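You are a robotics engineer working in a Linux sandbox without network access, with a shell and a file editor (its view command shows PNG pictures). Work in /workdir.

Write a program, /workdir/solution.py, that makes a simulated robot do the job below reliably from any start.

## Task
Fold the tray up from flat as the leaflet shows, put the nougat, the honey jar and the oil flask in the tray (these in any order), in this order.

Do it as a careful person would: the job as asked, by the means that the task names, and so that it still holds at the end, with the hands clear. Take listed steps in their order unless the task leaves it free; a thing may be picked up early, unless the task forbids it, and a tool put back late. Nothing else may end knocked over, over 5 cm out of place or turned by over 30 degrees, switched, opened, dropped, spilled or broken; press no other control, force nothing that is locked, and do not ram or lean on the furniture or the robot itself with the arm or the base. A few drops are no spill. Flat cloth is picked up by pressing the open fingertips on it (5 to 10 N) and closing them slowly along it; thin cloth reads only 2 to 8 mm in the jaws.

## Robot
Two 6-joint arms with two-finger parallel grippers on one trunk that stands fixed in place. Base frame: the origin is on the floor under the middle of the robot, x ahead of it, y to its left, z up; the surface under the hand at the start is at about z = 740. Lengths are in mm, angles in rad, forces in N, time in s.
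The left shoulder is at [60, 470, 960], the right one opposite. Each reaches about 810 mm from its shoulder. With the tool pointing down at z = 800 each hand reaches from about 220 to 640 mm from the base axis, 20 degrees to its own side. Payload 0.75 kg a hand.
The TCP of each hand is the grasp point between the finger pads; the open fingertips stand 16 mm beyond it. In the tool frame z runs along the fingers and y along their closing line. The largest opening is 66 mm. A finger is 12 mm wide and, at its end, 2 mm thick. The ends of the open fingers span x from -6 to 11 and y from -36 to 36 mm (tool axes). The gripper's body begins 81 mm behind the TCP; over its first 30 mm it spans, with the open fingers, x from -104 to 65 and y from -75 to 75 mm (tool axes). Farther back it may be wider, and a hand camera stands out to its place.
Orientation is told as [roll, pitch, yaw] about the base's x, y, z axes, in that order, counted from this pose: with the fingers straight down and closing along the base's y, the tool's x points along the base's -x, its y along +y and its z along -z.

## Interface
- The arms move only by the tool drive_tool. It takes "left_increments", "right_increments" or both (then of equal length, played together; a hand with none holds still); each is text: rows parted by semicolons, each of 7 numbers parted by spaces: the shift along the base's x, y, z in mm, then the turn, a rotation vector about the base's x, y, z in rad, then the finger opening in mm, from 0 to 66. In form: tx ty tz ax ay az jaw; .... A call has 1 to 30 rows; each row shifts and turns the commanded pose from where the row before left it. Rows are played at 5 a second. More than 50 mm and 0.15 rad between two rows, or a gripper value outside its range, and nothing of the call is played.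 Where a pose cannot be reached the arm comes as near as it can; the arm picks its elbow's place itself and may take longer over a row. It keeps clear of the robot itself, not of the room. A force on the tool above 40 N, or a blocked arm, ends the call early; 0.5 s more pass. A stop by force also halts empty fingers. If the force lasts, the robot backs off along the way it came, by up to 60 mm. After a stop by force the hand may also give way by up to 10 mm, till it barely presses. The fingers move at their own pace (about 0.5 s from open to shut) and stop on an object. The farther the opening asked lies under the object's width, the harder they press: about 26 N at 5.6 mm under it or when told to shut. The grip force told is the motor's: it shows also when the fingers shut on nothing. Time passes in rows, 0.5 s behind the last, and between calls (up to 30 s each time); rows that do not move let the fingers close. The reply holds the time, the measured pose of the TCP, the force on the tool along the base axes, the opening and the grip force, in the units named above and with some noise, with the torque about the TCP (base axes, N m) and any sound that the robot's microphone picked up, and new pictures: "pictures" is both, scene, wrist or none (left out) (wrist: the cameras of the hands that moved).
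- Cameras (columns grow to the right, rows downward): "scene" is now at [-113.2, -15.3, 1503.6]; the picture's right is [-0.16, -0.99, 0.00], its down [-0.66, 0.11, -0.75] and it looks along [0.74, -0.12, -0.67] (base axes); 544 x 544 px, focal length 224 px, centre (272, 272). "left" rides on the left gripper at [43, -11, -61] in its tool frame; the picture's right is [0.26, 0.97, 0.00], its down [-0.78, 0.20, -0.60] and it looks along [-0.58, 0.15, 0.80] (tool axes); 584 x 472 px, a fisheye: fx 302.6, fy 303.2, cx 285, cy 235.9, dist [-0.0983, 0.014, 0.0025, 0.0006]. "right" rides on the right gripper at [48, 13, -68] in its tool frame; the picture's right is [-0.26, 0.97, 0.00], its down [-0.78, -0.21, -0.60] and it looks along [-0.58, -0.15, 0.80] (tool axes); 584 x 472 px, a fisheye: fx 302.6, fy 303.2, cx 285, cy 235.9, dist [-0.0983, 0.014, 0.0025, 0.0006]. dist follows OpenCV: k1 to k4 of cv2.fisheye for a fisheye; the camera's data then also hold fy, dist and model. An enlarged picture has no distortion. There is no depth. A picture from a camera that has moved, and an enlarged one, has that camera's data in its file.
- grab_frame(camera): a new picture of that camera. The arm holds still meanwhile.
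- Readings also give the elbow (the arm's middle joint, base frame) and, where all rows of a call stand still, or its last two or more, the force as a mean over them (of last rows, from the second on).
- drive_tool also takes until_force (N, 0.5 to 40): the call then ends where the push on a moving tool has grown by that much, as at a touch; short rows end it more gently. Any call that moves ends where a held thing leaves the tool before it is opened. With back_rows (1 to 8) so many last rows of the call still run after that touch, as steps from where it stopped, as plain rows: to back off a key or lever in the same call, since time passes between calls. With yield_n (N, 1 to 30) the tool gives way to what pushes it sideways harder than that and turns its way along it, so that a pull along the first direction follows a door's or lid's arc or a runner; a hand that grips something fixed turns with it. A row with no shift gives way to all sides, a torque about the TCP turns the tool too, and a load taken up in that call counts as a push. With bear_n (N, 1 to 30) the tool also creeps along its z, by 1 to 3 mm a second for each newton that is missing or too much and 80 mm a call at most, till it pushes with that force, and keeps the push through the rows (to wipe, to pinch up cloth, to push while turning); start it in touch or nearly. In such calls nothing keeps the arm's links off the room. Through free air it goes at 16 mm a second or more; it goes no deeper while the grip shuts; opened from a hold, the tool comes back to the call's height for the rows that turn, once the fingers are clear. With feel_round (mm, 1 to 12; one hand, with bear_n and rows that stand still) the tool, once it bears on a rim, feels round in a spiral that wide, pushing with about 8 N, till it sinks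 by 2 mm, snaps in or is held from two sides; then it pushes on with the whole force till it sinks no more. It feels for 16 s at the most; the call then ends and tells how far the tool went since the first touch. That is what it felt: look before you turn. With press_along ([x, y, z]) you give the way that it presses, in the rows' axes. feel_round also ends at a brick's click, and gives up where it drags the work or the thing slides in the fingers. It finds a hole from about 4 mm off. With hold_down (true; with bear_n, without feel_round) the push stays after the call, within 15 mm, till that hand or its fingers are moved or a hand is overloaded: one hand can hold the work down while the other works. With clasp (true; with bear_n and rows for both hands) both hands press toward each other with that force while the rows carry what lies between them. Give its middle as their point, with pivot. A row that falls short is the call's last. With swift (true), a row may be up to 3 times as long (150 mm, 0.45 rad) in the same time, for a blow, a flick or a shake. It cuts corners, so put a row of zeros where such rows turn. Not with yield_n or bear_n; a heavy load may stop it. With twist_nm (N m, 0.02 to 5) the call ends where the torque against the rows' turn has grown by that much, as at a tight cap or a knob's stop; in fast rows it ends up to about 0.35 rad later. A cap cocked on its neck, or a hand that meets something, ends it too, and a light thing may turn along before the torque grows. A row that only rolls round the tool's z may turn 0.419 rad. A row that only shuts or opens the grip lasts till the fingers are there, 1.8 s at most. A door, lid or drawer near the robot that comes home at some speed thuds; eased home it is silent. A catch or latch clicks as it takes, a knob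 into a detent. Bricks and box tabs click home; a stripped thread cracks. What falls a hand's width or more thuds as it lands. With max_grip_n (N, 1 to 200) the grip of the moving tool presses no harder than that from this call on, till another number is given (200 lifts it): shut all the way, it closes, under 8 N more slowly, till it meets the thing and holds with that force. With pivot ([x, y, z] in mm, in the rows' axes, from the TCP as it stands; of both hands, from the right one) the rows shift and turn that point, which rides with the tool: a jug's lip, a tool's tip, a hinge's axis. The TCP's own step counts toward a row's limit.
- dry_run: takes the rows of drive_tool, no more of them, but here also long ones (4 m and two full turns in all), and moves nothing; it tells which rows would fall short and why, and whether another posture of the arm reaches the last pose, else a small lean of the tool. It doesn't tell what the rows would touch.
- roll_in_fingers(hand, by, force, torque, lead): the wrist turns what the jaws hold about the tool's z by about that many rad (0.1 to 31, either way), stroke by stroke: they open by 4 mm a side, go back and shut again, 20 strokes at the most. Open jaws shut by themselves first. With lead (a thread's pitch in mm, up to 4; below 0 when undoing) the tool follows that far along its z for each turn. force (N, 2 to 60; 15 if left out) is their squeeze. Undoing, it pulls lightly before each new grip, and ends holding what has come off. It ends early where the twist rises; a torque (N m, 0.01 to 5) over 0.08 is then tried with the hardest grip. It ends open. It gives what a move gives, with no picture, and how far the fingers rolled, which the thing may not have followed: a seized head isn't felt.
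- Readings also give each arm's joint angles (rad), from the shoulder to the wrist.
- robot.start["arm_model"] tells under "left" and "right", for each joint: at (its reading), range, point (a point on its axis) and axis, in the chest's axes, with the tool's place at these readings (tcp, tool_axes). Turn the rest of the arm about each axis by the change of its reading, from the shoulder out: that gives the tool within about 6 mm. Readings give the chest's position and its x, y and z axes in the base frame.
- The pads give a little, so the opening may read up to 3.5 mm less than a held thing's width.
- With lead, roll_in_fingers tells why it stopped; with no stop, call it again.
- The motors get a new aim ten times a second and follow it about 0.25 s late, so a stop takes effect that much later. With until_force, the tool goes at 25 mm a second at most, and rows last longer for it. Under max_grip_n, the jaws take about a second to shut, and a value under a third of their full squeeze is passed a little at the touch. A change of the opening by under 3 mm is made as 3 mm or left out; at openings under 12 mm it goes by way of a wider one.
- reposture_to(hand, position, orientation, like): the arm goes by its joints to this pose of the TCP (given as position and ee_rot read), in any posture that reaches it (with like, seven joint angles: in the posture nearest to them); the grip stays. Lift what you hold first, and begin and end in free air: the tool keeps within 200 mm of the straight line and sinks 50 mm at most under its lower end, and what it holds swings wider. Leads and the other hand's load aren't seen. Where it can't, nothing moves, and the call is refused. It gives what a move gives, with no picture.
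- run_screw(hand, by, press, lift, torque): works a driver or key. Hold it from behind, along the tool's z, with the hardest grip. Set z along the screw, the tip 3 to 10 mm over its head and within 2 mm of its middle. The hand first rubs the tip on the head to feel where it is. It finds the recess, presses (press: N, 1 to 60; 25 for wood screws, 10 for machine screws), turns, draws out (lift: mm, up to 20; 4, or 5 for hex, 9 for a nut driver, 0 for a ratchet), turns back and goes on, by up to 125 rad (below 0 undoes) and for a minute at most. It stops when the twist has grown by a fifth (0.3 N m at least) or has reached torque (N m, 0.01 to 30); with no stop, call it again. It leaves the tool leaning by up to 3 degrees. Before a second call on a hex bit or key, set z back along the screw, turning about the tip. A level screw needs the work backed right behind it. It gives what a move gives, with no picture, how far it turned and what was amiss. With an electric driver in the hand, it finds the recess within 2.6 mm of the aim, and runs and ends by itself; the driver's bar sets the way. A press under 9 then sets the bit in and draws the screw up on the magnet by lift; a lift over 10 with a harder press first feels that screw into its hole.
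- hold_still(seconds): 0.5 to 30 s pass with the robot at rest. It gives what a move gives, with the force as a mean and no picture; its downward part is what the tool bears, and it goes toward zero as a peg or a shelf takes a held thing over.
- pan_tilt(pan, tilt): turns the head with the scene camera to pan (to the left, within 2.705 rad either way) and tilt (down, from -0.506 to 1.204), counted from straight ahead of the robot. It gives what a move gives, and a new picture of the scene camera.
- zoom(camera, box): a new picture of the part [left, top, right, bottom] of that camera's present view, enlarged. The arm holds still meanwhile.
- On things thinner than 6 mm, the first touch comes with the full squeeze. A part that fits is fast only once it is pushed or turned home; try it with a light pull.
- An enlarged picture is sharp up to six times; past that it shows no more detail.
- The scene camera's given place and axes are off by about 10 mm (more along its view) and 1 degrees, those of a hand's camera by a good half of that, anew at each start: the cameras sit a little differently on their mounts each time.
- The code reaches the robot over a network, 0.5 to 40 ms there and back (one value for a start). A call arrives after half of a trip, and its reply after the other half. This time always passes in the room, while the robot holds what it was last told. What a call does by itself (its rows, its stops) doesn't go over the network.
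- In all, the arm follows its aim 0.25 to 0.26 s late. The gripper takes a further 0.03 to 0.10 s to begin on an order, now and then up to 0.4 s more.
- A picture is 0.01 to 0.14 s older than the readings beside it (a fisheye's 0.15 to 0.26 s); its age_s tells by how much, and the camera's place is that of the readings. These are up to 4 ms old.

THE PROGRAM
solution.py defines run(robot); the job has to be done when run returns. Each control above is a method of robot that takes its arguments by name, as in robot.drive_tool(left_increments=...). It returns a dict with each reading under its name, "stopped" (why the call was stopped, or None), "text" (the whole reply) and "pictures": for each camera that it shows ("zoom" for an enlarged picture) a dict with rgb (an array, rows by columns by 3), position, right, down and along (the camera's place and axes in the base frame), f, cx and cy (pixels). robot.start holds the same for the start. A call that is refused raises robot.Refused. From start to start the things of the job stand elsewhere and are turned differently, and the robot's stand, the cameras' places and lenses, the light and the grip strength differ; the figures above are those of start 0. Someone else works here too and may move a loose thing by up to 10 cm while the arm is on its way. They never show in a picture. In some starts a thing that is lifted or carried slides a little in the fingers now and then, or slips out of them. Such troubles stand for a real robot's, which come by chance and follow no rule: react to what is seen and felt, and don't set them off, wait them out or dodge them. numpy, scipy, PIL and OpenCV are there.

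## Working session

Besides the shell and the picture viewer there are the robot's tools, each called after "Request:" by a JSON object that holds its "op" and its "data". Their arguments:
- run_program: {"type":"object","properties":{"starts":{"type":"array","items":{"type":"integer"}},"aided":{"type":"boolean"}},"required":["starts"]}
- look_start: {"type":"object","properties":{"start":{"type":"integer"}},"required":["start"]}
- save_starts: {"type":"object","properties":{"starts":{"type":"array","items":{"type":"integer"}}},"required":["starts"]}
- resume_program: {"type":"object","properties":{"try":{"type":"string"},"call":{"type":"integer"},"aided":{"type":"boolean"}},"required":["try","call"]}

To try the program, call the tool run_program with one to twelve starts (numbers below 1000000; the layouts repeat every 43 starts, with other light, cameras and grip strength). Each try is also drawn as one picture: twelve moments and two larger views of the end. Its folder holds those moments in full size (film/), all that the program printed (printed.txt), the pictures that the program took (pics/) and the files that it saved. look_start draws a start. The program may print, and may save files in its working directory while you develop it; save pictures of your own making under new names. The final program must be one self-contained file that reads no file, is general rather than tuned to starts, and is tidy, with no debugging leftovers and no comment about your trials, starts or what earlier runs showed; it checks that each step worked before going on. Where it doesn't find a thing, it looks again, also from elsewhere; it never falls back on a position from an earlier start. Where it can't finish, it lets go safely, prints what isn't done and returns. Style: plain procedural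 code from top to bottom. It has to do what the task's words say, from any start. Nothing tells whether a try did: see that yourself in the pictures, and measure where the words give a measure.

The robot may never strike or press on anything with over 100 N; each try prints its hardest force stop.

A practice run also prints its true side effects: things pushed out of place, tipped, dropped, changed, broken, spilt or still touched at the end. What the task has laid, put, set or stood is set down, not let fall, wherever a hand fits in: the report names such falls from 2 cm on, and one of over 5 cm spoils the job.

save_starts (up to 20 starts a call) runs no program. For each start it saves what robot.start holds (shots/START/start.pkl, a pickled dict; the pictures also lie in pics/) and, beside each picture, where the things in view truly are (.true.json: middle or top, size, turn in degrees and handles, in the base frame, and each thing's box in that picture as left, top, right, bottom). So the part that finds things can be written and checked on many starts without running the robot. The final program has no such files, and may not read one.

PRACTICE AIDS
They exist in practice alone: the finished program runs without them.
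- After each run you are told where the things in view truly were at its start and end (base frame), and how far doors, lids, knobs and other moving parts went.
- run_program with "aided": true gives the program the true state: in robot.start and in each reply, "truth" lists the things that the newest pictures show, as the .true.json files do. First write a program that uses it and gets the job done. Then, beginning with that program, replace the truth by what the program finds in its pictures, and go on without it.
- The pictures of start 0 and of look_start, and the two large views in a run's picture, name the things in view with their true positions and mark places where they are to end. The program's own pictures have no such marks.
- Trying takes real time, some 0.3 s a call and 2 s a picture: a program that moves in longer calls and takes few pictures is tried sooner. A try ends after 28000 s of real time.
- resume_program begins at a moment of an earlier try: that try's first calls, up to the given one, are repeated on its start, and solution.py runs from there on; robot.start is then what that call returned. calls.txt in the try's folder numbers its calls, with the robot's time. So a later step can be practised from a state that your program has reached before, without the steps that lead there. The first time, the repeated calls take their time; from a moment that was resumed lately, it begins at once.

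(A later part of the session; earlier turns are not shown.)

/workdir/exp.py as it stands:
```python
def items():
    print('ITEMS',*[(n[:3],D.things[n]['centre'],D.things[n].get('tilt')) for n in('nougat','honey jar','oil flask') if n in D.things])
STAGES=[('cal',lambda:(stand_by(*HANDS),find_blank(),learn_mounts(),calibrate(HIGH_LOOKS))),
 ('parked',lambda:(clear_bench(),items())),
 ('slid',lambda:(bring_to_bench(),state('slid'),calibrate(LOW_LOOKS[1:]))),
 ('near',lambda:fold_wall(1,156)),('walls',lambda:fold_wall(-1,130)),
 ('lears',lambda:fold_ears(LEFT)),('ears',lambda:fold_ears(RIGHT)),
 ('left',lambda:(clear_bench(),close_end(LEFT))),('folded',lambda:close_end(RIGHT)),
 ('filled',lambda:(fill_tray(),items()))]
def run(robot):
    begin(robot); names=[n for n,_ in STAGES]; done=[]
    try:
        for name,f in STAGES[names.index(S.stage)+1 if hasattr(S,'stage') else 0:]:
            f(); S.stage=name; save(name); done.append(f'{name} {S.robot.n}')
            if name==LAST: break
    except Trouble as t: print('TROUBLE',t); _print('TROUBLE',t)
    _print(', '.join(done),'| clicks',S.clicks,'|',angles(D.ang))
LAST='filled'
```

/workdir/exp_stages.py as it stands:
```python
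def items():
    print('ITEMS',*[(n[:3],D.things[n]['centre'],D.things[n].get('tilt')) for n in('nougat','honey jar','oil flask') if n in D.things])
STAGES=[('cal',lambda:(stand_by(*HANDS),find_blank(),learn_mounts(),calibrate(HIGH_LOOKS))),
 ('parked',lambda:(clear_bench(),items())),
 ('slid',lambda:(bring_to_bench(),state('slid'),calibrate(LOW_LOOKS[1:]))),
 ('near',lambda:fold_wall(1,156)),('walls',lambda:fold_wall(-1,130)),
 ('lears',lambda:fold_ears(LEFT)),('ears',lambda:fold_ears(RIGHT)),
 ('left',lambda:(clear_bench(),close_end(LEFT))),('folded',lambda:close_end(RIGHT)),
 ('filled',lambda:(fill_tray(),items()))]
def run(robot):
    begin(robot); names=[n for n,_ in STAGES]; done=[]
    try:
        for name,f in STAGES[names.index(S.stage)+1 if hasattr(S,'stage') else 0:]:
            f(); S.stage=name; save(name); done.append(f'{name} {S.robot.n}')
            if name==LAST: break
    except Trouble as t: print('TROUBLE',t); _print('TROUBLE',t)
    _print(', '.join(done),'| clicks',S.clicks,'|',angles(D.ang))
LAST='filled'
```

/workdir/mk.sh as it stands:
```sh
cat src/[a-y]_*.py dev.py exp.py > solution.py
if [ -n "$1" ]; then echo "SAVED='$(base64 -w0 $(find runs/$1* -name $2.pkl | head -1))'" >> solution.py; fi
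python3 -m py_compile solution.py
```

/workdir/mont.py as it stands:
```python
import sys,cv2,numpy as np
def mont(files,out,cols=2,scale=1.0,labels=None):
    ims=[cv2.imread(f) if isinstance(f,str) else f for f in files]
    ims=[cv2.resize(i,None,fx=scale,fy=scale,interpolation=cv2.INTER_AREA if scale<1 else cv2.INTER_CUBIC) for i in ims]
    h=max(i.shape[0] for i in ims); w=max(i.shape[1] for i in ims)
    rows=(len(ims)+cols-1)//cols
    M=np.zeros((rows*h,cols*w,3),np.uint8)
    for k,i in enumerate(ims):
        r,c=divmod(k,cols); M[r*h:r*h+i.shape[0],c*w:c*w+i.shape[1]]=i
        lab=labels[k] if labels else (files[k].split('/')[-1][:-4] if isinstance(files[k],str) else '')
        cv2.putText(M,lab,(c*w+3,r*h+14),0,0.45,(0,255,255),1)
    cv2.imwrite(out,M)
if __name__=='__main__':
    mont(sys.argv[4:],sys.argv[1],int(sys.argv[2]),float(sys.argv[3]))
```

Request:
{"op": "run_program", "data": {"starts": [71,72,73,74,76,77]}}

```text
start 71: the program ran to its end; ended at 1125 s after 817 calls; force stops 0; side effects: none; picture: runs/119_start71/film.png
truly, at the start (base frame, mm): tray middle [329.0, 79.0, 741.0], turned -91.0 degrees; nougat middle [564.0, 247.0, 756.0], turned 10.0 degrees; tray inside top [333.0, 79.0, 743.0], turned -91.0 degrees; honey jar middle [412.0, 411.0, 772.0], turned 133.0 degrees; oil flask middle [317.0, -404.0, 803.0], turned 87.0 degrees; tray right outer wall middle [327.0, -66.0, 741.0], turned to 0.0 degrees (shut 90.0, open 0.0); tray right wall top middle [327.0, -96.0, 741.0], turned to 0.0 degrees (shut 90.0, open 0.0); tray right inner wall middle [326.0, -125.0, 741.0], turned to 0.0 degrees (shut 90.0, open 0.0); tray right back ear middle [419.0, -67.0, 741.0], turned to 0.0 degrees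 (shut 90.0, open 0.0); tray left inner wall middle [331.0, 283.0, 741.0], turned to 0.0 degrees (shut 90.0, open 0.0); tray right front ear middle [235.0, -65.0, 741.0], turned to 0.0 degrees (shut 90.0, open 0.0); tray left back ear middle [422.0, 222.0, 741.0], turned to 0.0 degrees (shut 90.0, open 0.0); tray left wall top middle [331.0, 254.0, 741.0], turned to 0.0 degrees (shut 90.0, open 0.0); tray left outer wall middle [330.0, 224.0, 741.0], turned to 0.0 degrees (shut 90.0, open 0.0); tray back wall middle [422.0, 78.0, 741.0], turned to 0.0 degrees (shut 90.0, open 0.0); tray front wall middle [235.0, 80.0, 741.0], turned to 0.0 degrees (shut 90.0, open 0.0)
truly, at the end (base frame, mm): tray middle [372.0, -2.0, 741.0], turned -89.0 degrees; nougat middle [376.0, 60.0, 759.0], turned -89.0 degrees; tray inside top [376.0, -2.0, 743.0], turned -89.0 degrees; honey jar middle [377.0, -12.0, 775.0], turned 57.0 degrees; oil flask middle [377.0, -76.0, 806.0], turned 161.0 degrees; tray right wall top middle [374.0, -117.0, 795.0], turned to 84.3 degrees (shut 90.0, open 0.0); tray left wall top middle [370.0, 114.0, 795.0], turned to 85.6 degrees (shut 90.0, open 0.0); tray right outer wall middle [374.0, -120.0, 768.0], turned to 89.5 degrees (shut 90.0, open 0.0); tray right inner wall middle [374.0, -113.0, 769.0], turned to 94.9 degrees (shut 90.0, open 0.0); tray left outer wall middle [369.0, 117.0, 768.0], turned to 89.5 degrees (shut 90.0, open 0.0); tray left front ear middle [332.0, 113.0, 767.0], turned to 89.6 degrees (shut 90.0, open 0.0); tray left inner wall middle [370.0, 110.0, 769.0], turned to 93.6 degrees (shut 90.0, open 0.0)
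truly, parts that move: tray right outer wall turns from 90 (shut) to 0 (open) degrees: 0 at the start, -0.1 to 90.5 on the way, 89.5 at the end; tray right wall top turns from 90 (shut) to 0 (open) degrees: 0 at the start, -0.1 to 98.6 on the way, 84.3 at the end; tray right inner wall turns from 90 (shut) to 0 (open) degrees: 0 at the start, 0 to 112.8 on the way, 94.9 at the end; tray right back ear turns from 90 (shut) to 0 (open) degrees: 0 at the start, -0.4 to 149.8 on the way, 89.6 at the end; tray left inner wall turns from 90 (shut) to 0 (open) degrees: 0 at the start, 0 to 111.3 on the way, 93.6 at the end; tray right front ear turns from 90 (shut) to 0 (open) degrees: 0 at the start, -24.7 to 150.1 on the way, 89.6 at the end; tray left back ear turns from 90 (shut) to 0 (open) degrees: 0 at the start, -0.4 to 149.1 on the way, 89.6 at the end; tray left wall top turns from 90 (shut) to 0 (open) degrees: 0 at the start, 0 to 99.2 on the way, 85.6 at the end
Done: the tray is folded, and the nougat, the honey jar and the oil flask are in it.

start 72: the program ran to its end; ended at 1226 s after 888 calls; force stops 1, the hardest at 40 N; side effects: none; picture: runs/119_start72/film.png
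truly, at the start (base frame, mm): tray middle [480.0, -56.0, 741.0], turned 118.0 degrees; nougat middle [380.0, 397.0, 756.0], turned 72.0 degrees; tray inside top [477.0, -58.0, 743.0], turned 118.0 degrees; honey jar middle [478.0, 311.0, 772.0], turned -166.0 degrees; oil flask middle [266.0, -191.0, 803.0], turned 127.0 degrees; tray right front ear middle [494.0, 115.0, 741.0], turned to 0.0 degrees (shut 90.0, open 0.0); tray right inner wall middle [385.0, 125.0, 741.0], turned to 0.0 degrees (shut 90.0, open 0.0); tray back wall middle [398.0, -99.0, 741.0], turned to 0.0 degrees (shut 90.0, open 0.0); tray right wall top middle [399.0, 99.0, 741.0], turned to 0.0 degrees (shut 90.0, open 0.0); tray right outer wall middle [413.0, 72.0, 741.0], turned to 0.0 degrees (shut 90.0, open 0.0); tray right back ear middle [332.0, 29.0, 741.0], turned to 0.0 degrees (shut 90.0, open 0.0); tray left back ear middle [467.0, -226.0, 741.0], turned to 0.0 degrees (shut 90.0, open 0.0); gift tray leaflet middle [748.0, 131.0, 873.0], turned -85.0 degrees; tray left outer wall middle [548.0, -184.0, 741.0], turned to 0.0 degrees (shut 90.0, open 0.0); tray left wall top middle [562.0, -210.0, 741.0], turned to 0.0 degrees (shut 90.0, open 0.0); tray front wall middle [563.0, -12.0, 741.0], turned to 0.0 degrees (shut 90.0, open 0.0)
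truly, at the end (base frame, mm): tray middle [377.0, 1.0, 741.0], turned 89.0 degrees; nougat middle [377.0, 63.0, 759.0], turned -90.0 degrees; tray inside top [373.0, 1.0, 743.0], turned 89.0 degrees; honey jar middle [378.0, -15.0, 775.0], turned 129.0 degrees; oil flask middle [376.0, -74.0, 806.0], turned 169.0 degrees; tray right wall top middle [379.0, 116.0, 795.0], turned to 85.9 degrees (shut 90.0, open 0.0); tray left wall top middle [375.0, -115.0, 795.0], turned to 85.8 degrees (shut 90.0, open 0.0); tray right back ear middle [342.0, 116.0, 767.0], turned to 89.6 degrees (shut 90.0, open 0.0); tray right outer wall middle [379.0, 119.0, 768.0], turned to 89.5 degrees (shut 90.0, open 0.0); tray right inner wall middle [379.0, 112.0, 769.0], turned to 93.3 degrees (shut 90.0, open 0.0); tray left outer wall middle [374.0, -118.0, 768.0], turned to 89.5 degrees (shut 90.0, open 0.0); tray left inner wall middle [375.0, -111.0, 769.0], turned to 93.4 degrees (shut 90.0, open 0.0)
truly, parts that move: tray right front ear turns from 90 (shut) to 0 (open) degrees: 0 at the start, 0 to 147.3 on the way, 89.6 at the end; tray right inner wall turns from 90 (shut) to 0 (open) degrees: 0 at the start, -0.1 to 110.9 on the way, 93.3 at the end; tray back wall turns from 90 (shut) to 0 (open) degrees: 0 at the start, 0 to 141.8 on the way, 89.4 at the end; tray right wall top turns from 90 (shut) to 0 (open) degrees: 0 at the start, -0.4 to 98.5 on the way, 85.9 at the end; tray right outer wall turns from 90 (shut) to 0 (open) degrees: 0 at the start, -0.1 to 90.6 on the way, 89.5 at the end; tray right back ear turns from 90 (shut) to 0 (open) degrees: 0 at the start, -14.9 to 149.5 on the way, 89.6 at the end; tray left back ear turns from 90 (shut) to 0 (open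) degrees: 0 at the start, -14.9 to 148.7 on the way, 89.6 at the end; tray left outer wall turns from 90 (shut) to 0 (open) degrees: 0 at the start, -0.1 to 90.5 on the way, 89.5 at the end
Done: the tray is folded, and the nougat, the honey jar and the oil flask are in it.

start 73: the program ran to its end; ended at 320 s after 266 calls; force stops 0; side effects: none; picture: runs/119_start73/film.png
truly, at the start (base frame, mm): tray middle [371.0, 28.0, 741.0], turned 68.0 degrees; nougat middle [493.0, 310.0, 756.0], turned -94.0 degrees; tray inside top [367.0, 29.0, 743.0], turned 68.0 degrees; honey jar middle [204.0, 174.0, 772.0], turned 117.0 degrees; oil flask middle [225.0, -358.0, 803.0], turned -13.0 degrees; tray right inner wall middle [449.0, 216.0, 741.0], turned to 0.0 degrees (shut 90.0, open 0.0); tray right wall top middle [438.0, 189.0, 741.0], turned to 0.0 degrees (shut 90.0, open 0.0); tray right back ear middle [341.0, 196.0, 741.0], turned to 0.0 degrees (shut 90.0, open 0.0); tray right outer wall middle [426.0, 162.0, 741.0], turned to 0.0 degrees (shut 90.0, open 0.0); tray right front ear middle [511.0, 126.0, 741.0], turned to 0.0 degrees (shut 90.0, open 0.0); tray back wall middle [285.0, 63.0, 741.0], turned to 0.0 degrees (shut 90.0, open 0.0); porch pitcher middle [710.0, -560.0, 824.0], turned 35.0 degrees; tray front wall middle [457.0, -8.0, 741.0], turned to 0.0 degrees (shut 90.0, open 0.0); tray left inner wall middle [293.0, -161.0, 741.0], turned to 0.0 degrees (shut 90.0, open 0.0); tray left front ear middle [400.0, -141.0, 741.0], turned to 0.0 degrees (shut 90.0, open 0.0); tray left wall top middle [304.0, -134.0, 741.0], turned to 0.0 degrees (shut 90.0, open 0.0)
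truly, at the end (base frame, mm): tray middle [371.0, 28.0, 741.0], turned 68.0 degrees; nougat middle [493.0, 310.0, 756.0], turned -94.0 degrees; tray inside top [367.0, 29.0, 743.0], turned 68.0 degrees; honey jar middle [215.0, 121.0, 772.0], turned 117.0 degrees; oil flask middle [341.0, -494.0, 803.0], turned -12.0 degrees; tray right back ear middle [341.0, 196.0, 741.0], turned to 0.0 degrees (shut 90.0, open 0.0); tray left inner wall middle [293.0, -161.0, 741.0], turned to 0.0 degrees (shut 90.0, open 0.0); tray left wall top middle [304.0, -134.0, 741.0], turned to 0.0 degrees (shut 90.0, open 0.0); tray left front ear middle [400.0, -141.0, 741.0], turned to 0.0 degrees (shut 90.0, open 0.0); tray right wall top middle [438.0, 189.0, 741.0], turned to 0.0 degrees (shut 90.0, open 0.0); tray right inner wall middle [449.0, 216.0, 741.0], turned to 0.0 degrees (shut 90.0, open 0.0); tray right outer wall middle [426.0, 162.0, 741.0], turned to 0.0 degrees (shut 90.0, open 0.0); tray left outer wall middle [315.0, -106.0, 741.0], turned to 0.0 degrees (shut 90.0, open 0.0)
truly, parts that move: tray right inner wall turns from 90 (shut) to 0 (open) degrees: 0 at the start, 0 to 0 on the way, 0 at the end; tray right wall top turns from 90 (shut) to 0 (open) degrees: 0 at the start, 0 to 0 on the way, 0 at the end; tray right back ear turns from 90 (shut) to 0 (open) degrees: 0 at the start, 0 to 0 on the way, 0 at the end; tray right outer wall turns from 90 (shut) to 0 (open) degrees: 0 at the start, 0 to 0 on the way, 0 at the end; tray right front ear turns from 90 (shut) to 0 (open) degrees: 0 at the start, 0 to 0 on the way, 0 at the end; tray back wall turns from 90 (shut) to 0 (open) degrees: 0 at the start, 0 to 0 on the way, 0 at the end; tray front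 wall turns from 90 (shut) to 0 (open) degrees: 0 at the start, 0 to 0 on the way, 0 at the end; tray left inner wall turns from 90 (shut) to 0 (open) degrees: 0 at the start, 0 to 0 on the way, 0 at the end
Not done: the tray is not folded, and the three things are not in it (the nougat is in the way of folding).

start 74: the program ran to its end; ended at 1163 s after 846 calls; force stops 1, the hardest at 40 N; side effects: none; picture: runs/119_start74/film.png
truly, at the start (base frame, mm): tray middle [482.0, 13.0, 741.0], turned 80.0 degrees; nougat middle [387.0, 223.0, 756.0], turned -119.0 degrees; tray inside top [478.0, 14.0, 743.0], turned 80.0 degrees; honey jar middle [329.0, 318.0, 772.0], turned 10.0 degrees; oil flask middle [542.0, -370.0, 803.0], turned -55.0 degrees; tray left back ear middle [367.0, -113.0, 741.0], turned to 0.0 degrees (shut 90.0, open 0.0); tray left wall top middle [452.0, -159.0, 741.0], turned to 0.0 degrees (shut 90.0, open 0.0); tray left outer wall middle [457.0, -130.0, 741.0], turned to 0.0 degrees (shut 90.0, open 0.0); tray left inner wall middle [447.0, -188.0, 741.0], turned to 0.0 degrees (shut 90.0, open 0.0); tray back wall middle [390.0, 29.0, 741.0], turned to 0.0 degrees (shut 90.0, open 0.0); tray right back ear middle [417.0, 171.0, 741.0], turned to 0.0 degrees (shut 90.0, open 0.0); tray left front ear middle [547.0, -145.0, 741.0], turned to 0.0 degrees (shut 90.0, open 0.0); tray right outer wall middle [507.0, 156.0, 741.0], turned to 0.0 degrees (shut 90.0, open 0.0); tray right wall top middle [512.0, 185.0, 741.0], turned to 0.0 degrees (shut 90.0, open 0.0); tray right inner wall middle [517.0, 214.0, 741.0], turned to 0.0 degrees (shut 90.0, open 0.0); tray front wall middle [574.0, -3.0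, 741.0], turned to 0.0 degrees (shut 90.0, open 0.0)
truly, at the end (base frame, mm): tray middle [389.0, -1.0, 741.0], turned 89.0 degrees; nougat middle [391.0, 58.0, 759.0], turned -91.0 degrees; tray inside top [385.0, -1.0, 743.0], turned 89.0 degrees; honey jar middle [391.0, -12.0, 775.0], turned -50.0 degrees; oil flask middle [390.0, -76.0, 806.0], turned 20.0 degrees; tray right wall top middle [391.0, 114.0, 795.0], turned to 85.8 degrees (shut 90.0, open 0.0); tray left wall top middle [386.0, -117.0, 795.0], turned to 85.7 degrees (shut 90.0, open 0.0); tray right back ear middle [354.0, 115.0, 767.0], turned to 89.6 degrees (shut 90.0, open 0.0); tray right outer wall middle [391.0, 117.0, 768.0], turned to 89.5 degrees (shut 90.0, open 0.0); tray right inner wall middle [391.0, 110.0, 769.0], turned to 93.4 degrees (shut 90.0, open 0.0); tray left outer wall middle [386.0, -120.0, 768.0], turned to 89.5 degrees (shut 90.0, open 0.0); tray left inner wall middle [386.0, -113.0, 769.0], turned to 93.5 degrees (shut 90.0, open 0.0)
truly, parts that move: tray left back ear turns from 90 (shut) to 0 (open) degrees: 0 at the start, -21.4 to 149.3 on the way, 89.6 at the end; tray left wall top turns from 90 (shut) to 0 (open) degrees: 0 at the start, 0 to 99.5 on the way, 85.7 at the end; tray left outer wall turns from 90 (shut) to 0 (open) degrees: 0 at the start, -0.1 to 90.5 on the way, 89.5 at the end; tray left inner wall turns from 90 (shut) to 0 (open) degrees: 0 at the start, 0 to 111.1 on the way, 93.5 at the end; tray back wall turns from 90 (shut) to 0 (open) degrees: 0 at the start, 0 to 143.8 on the way, 89.4 at the end; tray right back ear turns from 90 (shut) to 0 (open) degrees: 0 at the start, -21.4 to 148.2 on the way, 89.6 at the end; tray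 left front ear turns from 90 (shut) to 0 (open) degrees: 0 at the start, -0.1 to 149.2 on the way, 89.6 at the end; tray right outer wall turns from 90 (shut) to 0 (open) degrees: 0 at the start, -0.1 to 90.6 on the way, 89.5 at the end
Done: the tray is folded, and the nougat, the honey jar and the oil flask are in it.

start 76: the program ran to its end; ended at 1182 s after 875 calls; force stops 0; side effects: none; picture: runs/119_start76/film.png
truly, at the start (base frame, mm): tray middle [354.0, -65.0, 741.0], turned -114.0 degrees; nougat middle [476.0, 334.0, 756.0], turned -25.0 degrees; tray inside top [357.0, -67.0, 743.0], turned -114.0 degrees; honey jar middle [379.0, 249.0, 772.0], turned 23.0 degrees; oil flask middle [399.0, -349.0, 803.0], turned 79.0 degrees; tray left front ear middle [327.0, 104.0, 741.0], turned to 0.0 degrees (shut 90.0, open 0.0); tray left wall top middle [424.0, 95.0, 741.0], turned to 0.0 degrees (shut 90.0, open 0.0); tray left inner wall middle [435.0, 122.0, 741.0], turned to 0.0 degrees (shut 90.0, open 0.0); tray left outer wall middle [412.0, 68.0, 741.0], turned to 0.0 degrees (shut 90.0, open 0.0); tray front wall middle [268.0, -28.0, 741.0], turned to 0.0 degrees (shut 90.0, open 0.0); tray right front ear middle [212.0, -161.0, 741.0], turned to 0.0 degrees (shut 90.0, open 0.0); tray left back ear middle [496.0, 31.0, 741.0], turned to 0.0 degrees (shut 90.0, open 0.0); tray right outer wall middle [296.0, -198.0, 741.0], turned to 0.0 degrees (shut 90.0, open 0.0); tray right wall top middle [284.0, -225.0, 741.0], turned to 0.0 degrees (shut 90.0, open 0.0); tray right inner wall middle [272.0, -252.0, 741.0], turned to 0.0 degrees (shut 90.0, open 0.0); tray right back ear middle [380.0, -234.0, 741.0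], turned to 0.0 degrees (shut 90.0, open 0.0)
truly, at the end (base frame, mm): tray middle [391.0, -3.0, 741.0], turned -92.0 degrees; nougat middle [397.0, 61.0, 759.0], turned -93.0 degrees; tray inside top [395.0, -3.0, 743.0], turned -92.0 degrees; honey jar middle [395.0, -15.0, 775.0], turned -37.0 degrees; oil flask middle [391.0, -74.0, 806.0], turned 152.0 degrees; tray left wall top middle [396.0, 113.0, 795.0], turned to 85.8 degrees (shut 90.0, open 0.0); tray right wall top middle [386.0, -118.0, 795.0], turned to 85.7 degrees (shut 90.0, open 0.0); tray left front ear middle [359.0, 114.0, 767.0], turned to 89.6 degrees (shut 90.0, open 0.0); tray left outer wall middle [397.0, 116.0, 768.0], turned to 89.5 degrees (shut 90.0, open 0.0); tray left inner wall middle [396.0, 109.0, 769.0], turned to 93.4 degrees (shut 90.0, open 0.0); tray right outer wall middle [386.0, -121.0, 768.0], turned to 89.5 degrees (shut 90.0, open 0.0); tray right inner wall middle [387.0, -114.0, 769.0], turned to 93.5 degrees (shut 90.0, open 0.0)
truly, parts that move: tray left front ear turns from 90 (shut) to 0 (open) degrees: 0 at the start, -17 to 149.3 on the way, 89.6 at the end; tray left wall top turns from 90 (shut) to 0 (open) degrees: 0 at the start, 0 to 99.5 on the way, 85.8 at the end; tray left inner wall turns from 90 (shut) to 0 (open) degrees: 0 at the start, 0 to 110.7 on the way, 93.4 at the end; tray left outer wall turns from 90 (shut) to 0 (open) degrees: 0 at the start, -0.1 to 90.6 on the way, 89.5 at the end; tray front wall turns from 90 (shut) to 0 (open) degrees: 0 at the start, 0 to 142.2 on the way, 89.4 at the end; tray right front ear turns from 90 (shut) to 0 (open) degrees: 0 at the start, -17 to 149 on the way, 89.6 at the end; tray left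 back ear turns from 90 (shut) to 0 (open) degrees: 0 at the start, -0.1 to 149.4 on the way, 89.6 at the end; tray right outer wall turns from 90 (shut) to 0 (open) degrees: 0 at the start, -0.1 to 90.5 on the way, 89.5 at the end
Done: the tray is folded, and the nougat, the honey jar and the oil flask are in it.

start 77: the program ran to its end; ended at 1161 s after 839 calls; force stops 1, the hardest at 40 N; side effects: none; picture: runs/119_start77/film.png
truly, at the start (base frame, mm): tray middle [350.0, -12.0, 741.0], turned -121.0 degrees; nougat middle [369.0, 366.0, 756.0], turned -3.0 degrees; tray inside top [353.0, -15.0, 743.0], turned -121.0 degrees; honey jar middle [304.0, 277.0, 772.0], turned 19.0 degrees; oil flask middle [470.0, -392.0, 803.0], turned -125.0 degrees; tray right outer wall middle [275.0, -136.0, 741.0], turned to 0.0 degrees (shut 90.0, open 0.0); tray right back ear middle [353.0, -184.0, 741.0], turned to 0.0 degrees (shut 90.0, open 0.0); tray right wall top middle [259.0, -162.0, 741.0], turned to 0.0 degrees (shut 90.0, open 0.0); tray right inner wall middle [244.0, -187.0, 741.0], turned to 0.0 degrees (shut 90.0, open 0.0); tray right front ear middle [196.0, -88.0, 741.0], turned to 0.0 degrees (shut 90.0, open 0.0); tray back wall middle [430.0, -61.0, 741.0], turned to 0.0 degrees (shut 90.0, open 0.0); tray left front ear middle [347.0, 159.0, 741.0], turned to 0.0 degrees (shut 90.0, open 0.0); tray left inner wall middle [456.0, 162.0, 741.0], turned to 0.0 degrees (shut 90.0, open 0.0); tray left wall top middle [441.0, 137.0, 741.0], turned to 0.0 degrees (shut 90.0, open 0.0); tray front wall middle [270.0, 36.0, 741.0], turned to 0.0 degrees (shut 90.0, open 0.0); tray left outer wall middle [425.0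, 111.0, 741.0], turned to 0.0 degrees (shut 90.0, open 0.0)
truly, at the end (base frame, mm): tray middle [357.0, -9.0, 741.0], turned -94.0 degrees; nougat middle [366.0, 53.0, 759.0], turned -95.0 degrees; tray inside top [361.0, -10.0, 743.0], turned -94.0 degrees; honey jar middle [359.0, -22.0, 775.0], turned -60.0 degrees; oil flask middle [354.0, -82.0, 806.0], turned -55.0 degrees; tray right wall top middle [348.0, -124.0, 795.0], turned to 83.8 degrees (shut 90.0, open 0.0); tray left wall top middle [366.0, 105.0, 795.0], turned to 85.6 degrees (shut 90.0, open 0.0); tray right outer wall middle [348.0, -128.0, 768.0], turned to 89.5 degrees (shut 90.0, open 0.0); tray right inner wall middle [349.0, -121.0, 769.0], turned to 95.4 degrees (shut 90.0, open 0.0); tray left front ear middle [329.0, 108.0, 767.0], turned to 89.6 degrees (shut 90.0, open 0.0); tray left outer wall middle [367.0, 109.0, 768.0], turned to 89.5 degrees (shut 90.0, open 0.0); tray left inner wall middle [366.0, 102.0, 769.0], turned to 93.6 degrees (shut 90.0, open 0.0)
truly, parts that move: tray right outer wall turns from 90 (shut) to 0 (open) degrees: 0 at the start, -0.1 to 90.5 on the way, 89.5 at the end; tray right back ear turns from 90 (shut) to 0 (open) degrees: 0 at the start, -0.2 to 150 on the way, 89.6 at the end; tray right wall top turns from 90 (shut) to 0 (open) degrees: 0 at the start, -0.1 to 98.5 on the way, 83.8 at the end; tray right inner wall turns from 90 (shut) to 0 (open) degrees: 0 at the start, -0.2 to 110.3 on the way, 95.4 at the end; tray right front ear turns from 90 (shut) to 0 (open) degrees: 0 at the start, -14.5 to 150 on the way, 89.6 at the end; tray back wall turns from 90 (shut) to 0 (open) degrees: 0 at the start, 0 to 129.2 on the way, 89.3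 at the end; tray left front ear turns from 90 (shut) to 0 (open) degrees: 0 at the start, -14.5 to 150 on the way, 89.6 at the end; tray left inner wall turns from 90 (shut) to 0 (open) degrees: 0 at the start, 0 to 111 on the way, 93.6 at the end
Done: the tray is folded, and the nougat, the honey jar and the oil flask are in it.
```

```bash
cd /workdir; ls runs/119_start73/pics | grep png | tr '\n' ' '; echo; cat runs/119_start73/calls.txt | awk '{printf "%s:%s ", $1, substr($4,1,2)}' | cut -c1-2500
```

```text
000_left.png 000_right.png 000_scene.png 002_zoom.png 006_left.png 011_right.png 017_left.png 019_right.png 023_left.png 025_right.png 028_left.png 031_right.png 033_zoom.png 034_zoom.png 035_zoom.png 040_right.png 067_zoom.png 068_zoom.png 069_zoom.png 076_left.png 082_left.png 092_zoom.png 093_zoom.png 094_zoom.png 101_left.png 110_zoom.png 111_zoom.png 112_zoom.png 117_left.png 128_zoom.png 129_zoom.png 130_zoom.png 137_left.png 144_zoom.png 145_zoom.png 146_zoom.png 153_left.png 161_zoom.png 162_zoom.png 163_zoom.png 169_left.png 176_zoom.png 177_zoom.png 178_zoom.png 185_left.png 192_zoom.png 193_zoom.png 194_zoom.png 198_left.png 208_zoom.png 209_zoom.png 210_zoom.png 217_left.png 227_zoom.png 228_zoom.png 229_zoom.png 235_left.png 243_zoom.png 244_zoom.png 245_zoom.png 251_left.png 260_zoom.png 261_zoom.png 262_zoom.png 269_left.png 277_zoom.png 278_zoom.png 280_zoom.png 286_left.png 
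1:dr 2:zo 3:dr 4:ho 5:gr 6:dr 7:dr 8:ho 9:gr 10:dr 11:dr 12:ho 13:gr 14:ho 15:gr 16:dr 17:ho 18:gr 19:ho 20:gr 21:dr 22:ho 23:gr 24:ho 25:gr 26:dr 27:zo 28:zo 29:zo 30:dr 31:dr 32:ho 33:gr 34:dr 35:dr 36:dr 37:dr 38:ho 39:dr 40:dr 41:dr 42:dr 43:dr 44:dr 45:dr 46:dr 47:dr 48:dr 49:dr 50:dr 51:dr 52:dr 53:dr 54:dr 55:zo 56:zo 57:zo 58:dr 59:dr 60:dr 61:dr 62:ho 63:gr 64:dr 65:dr 66:dr 67:ho 68:gr 69:dr 70:dr 71:dr 72:dr 73:dr 74:dr 75:dr 76:zo 77:zo 78:zo 79:dr 80:dr 81:dr 82:dr 83:ho 84:gr 85:dr 86:dr 87:dr 88:dr 89:dr 90:dr 91:zo 92:zo 93:zo 94:dr 95:dr 96:ho 97:gr 98:dr 99:dr 100:dr 101:dr 102:dr 103:dr 104:dr 105:dr 106:zo 107:zo 108:zo 109:dr 110:dr 111:dr 112:dr 113:ho 114:gr 115:dr 116:dr 117:dr 118:dr 119:dr 120:zo 121:zo 122:zo 123:dr 124:dr 125:dr 126:dr 127:ho 128:gr 129:dr 130:dr 131:dr 132:dr 133:dr 134:dr 135:zo 136:zo 137:zo 138:dr 139:dr 140:dr 141:dr 142:ho 143:gr 144:dr 145:dr 146:dr 147:dr 148:dr 149:zo 150:zo 151:zo 152:dr 153:dr 154:dr 155:dr 156:ho 157:gr 158:dr 159:dr 160:dr 161:dr 162:dr 163:zo 164:zo 165:zo 166:dr 167:dr 168:ho 169:gr 170:dr 171:dr 172:dr 173:dr 174:dr 175:dr 176:dr 177:dr 178:zo 179:zo 180:zo 181:dr 182:dr 183:dr 184:dr 185:ho 186:gr 187:dr 188:dr 189:dr 190:dr 191:dr 192:dr 193:dr 194:dr 195:zo 196:zo 197:zo 198:dr 199:dr 200:dr 201:dr 202:ho 203:gr 204:dr 205:dr 206:dr 207:dr 208:dr 209:dr 210:zo 211:zo 212:zo 213:dr 214:dr 215:dr 216:ho 217:gr 218:dr 219:dr 220:dr 221:dr 222:dr 223:dr 224:dr 225:dr 226:zo 227:zo 228:zo 229:dr 230:dr 231:dr 232:dr 233:ho 234:gr 235:dr 236:dr 237:dr 238:dr 239:dr 240:dr 241:dr 242:zo 243:zo 244:zo 245:dr 246:dr 247:dr 248:dr 249:ho 250:gr 251:dr 252:dr 253:dr 254:dr 255:dr 256:dr 257:dr 258:dr 259:dr 260:dr 261:dr 262:dr 263:dr 264:dr 265:dr 266:dr 
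```

View /workdir/runs/119_start73/film.png

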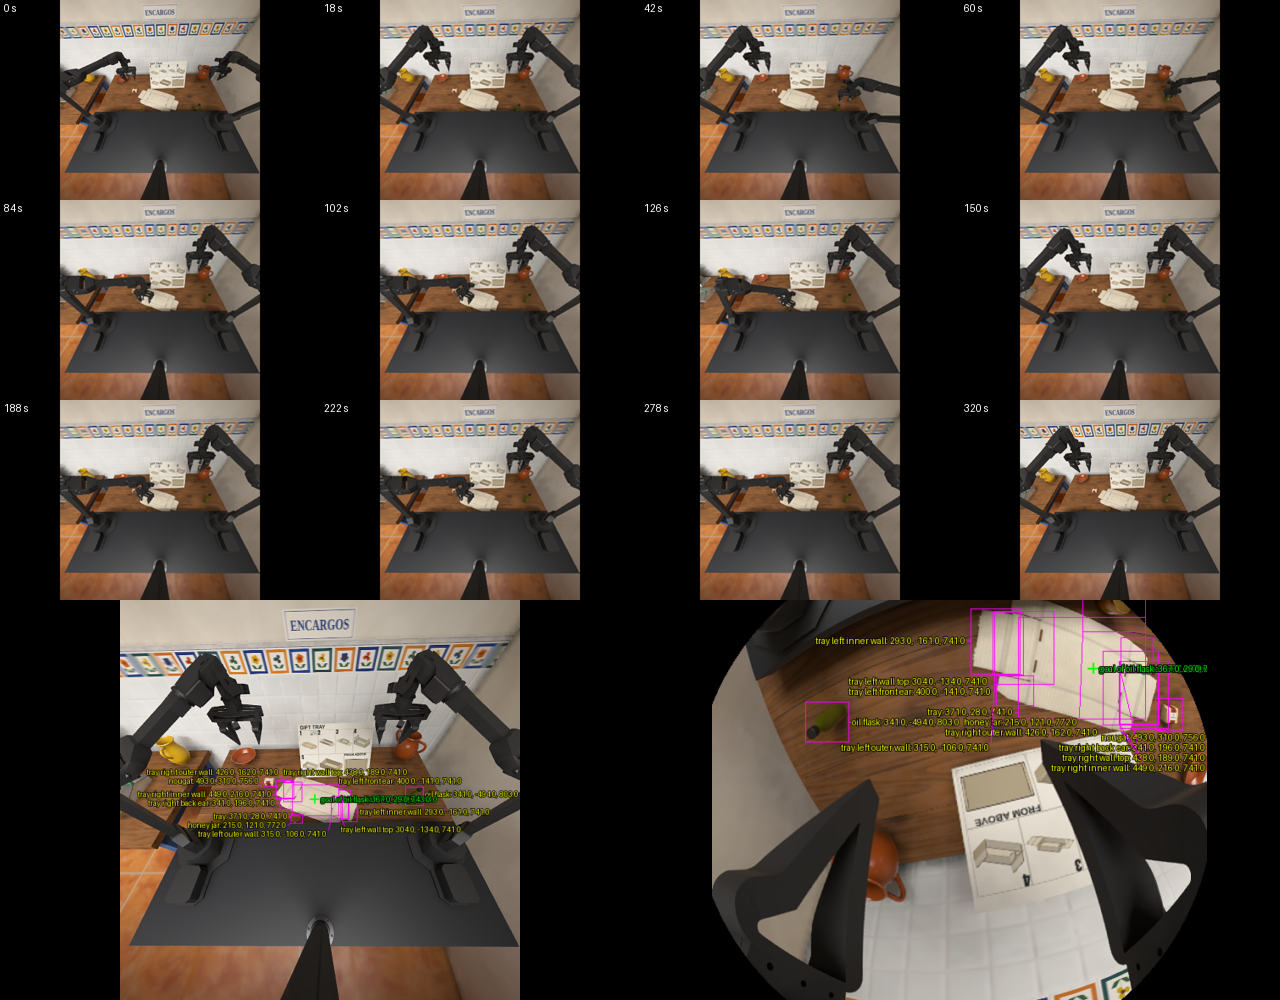

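```bash
cd /workdir; P=runs/119_start73/pics; python3 mont.py tmp/m.png 3 0.75 $P/068_zoom.png $P/076_left.png $P/082_left.png $P/093_zoom.png $P/101_left.png $P/117_left.png; cp exp_stages.py exp.py; sed -i "s/LAST='filled'/LAST='parked'/" exp.py; sh mk.sh
```

```text
(no output)
```

View /workdir/tmp/m.png

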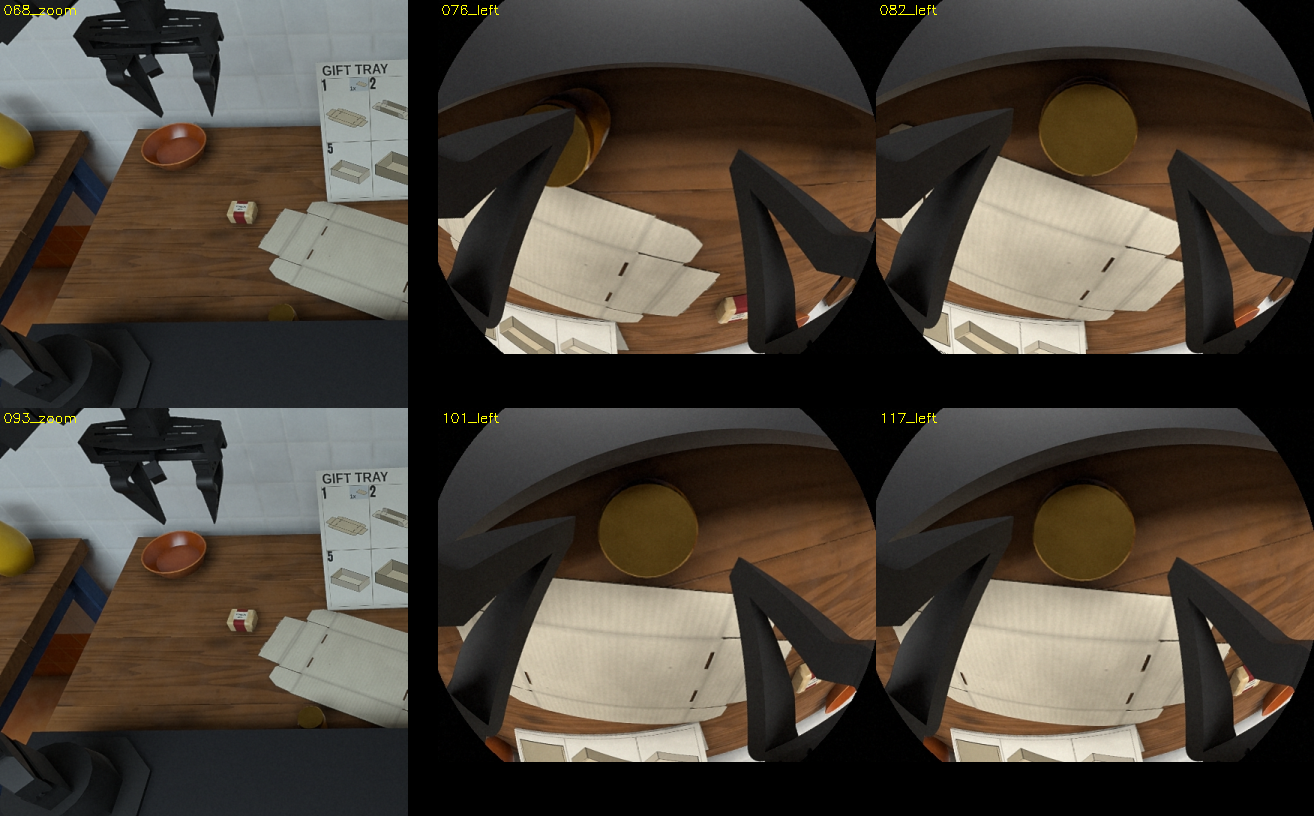

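Request:
{"op": "run_program", "data": {"starts": [73], "aided": true}}

```text
start 73: the program ran to its end; ended at 307 s after 260 calls; force stops 0; side effects: none; picture: runs/120_start73/film.png
truly, at the start (base frame, mm): tray middle [371.0, 28.0, 741.0], turned 68.0 degrees; nougat middle [493.0, 310.0, 756.0], turned -94.0 degrees; tray inside top [367.0, 29.0, 743.0], turned 68.0 degrees; honey jar middle [204.0, 174.0, 772.0], turned 117.0 degrees; oil flask middle [225.0, -358.0, 803.0], turned -13.0 degrees; tray right inner wall middle [449.0, 216.0, 741.0], turned to 0.0 degrees (shut 90.0, open 0.0); tray right wall top middle [438.0, 189.0, 741.0], turned to 0.0 degrees (shut 90.0, open 0.0); tray right back ear middle [341.0, 196.0, 741.0], turned to 0.0 degrees (shut 90.0, open 0.0); tray right outer wall middle [426.0, 162.0, 741.0], turned to 0.0 degrees (shut 90.0, open 0.0); tray right front ear middle [511.0, 126.0, 741.0], turned to 0.0 degrees (shut 90.0, open 0.0); tray back wall middle [285.0, 63.0, 741.0], turned to 0.0 degrees (shut 90.0, open 0.0); porch pitcher middle [710.0, -560.0, 824.0], turned 35.0 degrees; tray front wall middle [457.0, -8.0, 741.0], turned to 0.0 degrees (shut 90.0, open 0.0); tray left inner wall middle [293.0, -161.0, 741.0], turned to 0.0 degrees (shut 90.0, open 0.0); tray left front ear middle [400.0, -141.0, 741.0], turned to 0.0 degrees (shut 90.0, open 0.0); tray left wall top middle [304.0, -134.0, 741.0], turned to 0.0 degrees (shut 90.0, open 0.0)
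truly, at the end (base frame, mm): tray middle [371.0, 28.0, 741.0], turned 68.0 degrees; nougat middle [493.0, 310.0, 756.0], turned -94.0 degrees; tray inside top [367.0, 29.0, 743.0], turned 68.0 degrees; honey jar middle [204.0, 174.0, 772.0], turned 117.0 degrees; oil flask middle [337.0, -493.0, 803.0], turned -12.0 degrees; tray back wall middle [285.0, 63.0, 741.0], turned to 0.0 degrees (shut 90.0, open 0.0); tray right back ear middle [341.0, 196.0, 741.0], turned to 0.0 degrees (shut 90.0, open 0.0); tray right outer wall middle [426.0, 162.0, 741.0], turned to 0.0 degrees (shut 90.0, open 0.0); tray right wall top middle [438.0, 189.0, 741.0], turned to 0.0 degrees (shut 90.0, open 0.0); tray right inner wall middle [449.0, 216.0, 741.0], turned to 0.0 degrees (shut 90.0, open 0.0); tray left back ear middle [231.0, -71.0, 741.0], turned to 0.0 degrees (shut 90.0, open 0.0); tray left outer wall middle [315.0, -106.0, 741.0], turned to 0.0 degrees (shut 90.0, open 0.0); tray right front ear middle [511.0, 126.0, 741.0], turned to 0.0 degrees (shut 90.0, open 0.0); tray front wall middle [457.0, -8.0, 741.0], turned to 0.0 degrees (shut 90.0, open 0.0); tray left wall top middle [304.0, -134.0, 741.0], turned to 0.0 degrees (shut 90.0, open 0.0); tray left inner wall middle [293.0, -161.0, 741.0], turned to 0.0 degrees (shut 90.0, open 0.0)
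truly, parts that move: tray right inner wall turns from 90 (shut) to 0 (open) degrees: 0 at the start, 0 to 0 on the way, 0 at the end; tray right wall top turns from 90 (shut) to 0 (open) degrees: 0 at the start, 0 to 0 on the way, 0 at the end; tray right back ear turns from 90 (shut) to 0 (open) degrees: 0 at the start, 0 to 0 on the way, 0 at the end; tray right outer wall turns from 90 (shut) to 0 (open) degrees: 0 at the start, 0 to 0 on the way, 0 at the end; tray right front ear turns from 90 (shut) to 0 (open) degrees: 0 at the start, 0 to 0 on the way, 0 at the end; tray back wall turns from 90 (shut) to 0 (open) degrees: 0 at the start, 0 to 0 on the way, 0 at the end; tray front wall turns from 90 (shut) to 0 (open) degrees: 0 at the start, 0 to 0 on the way, 0 at the end; tray left inner wall turns from 90 (shut) to 0 (open) degrees: 0 at the start, 0 to 0 on the way, 0 at the end
TROUBLE the nougat is in the way of folding
cal 25 | clicks 0 |
```

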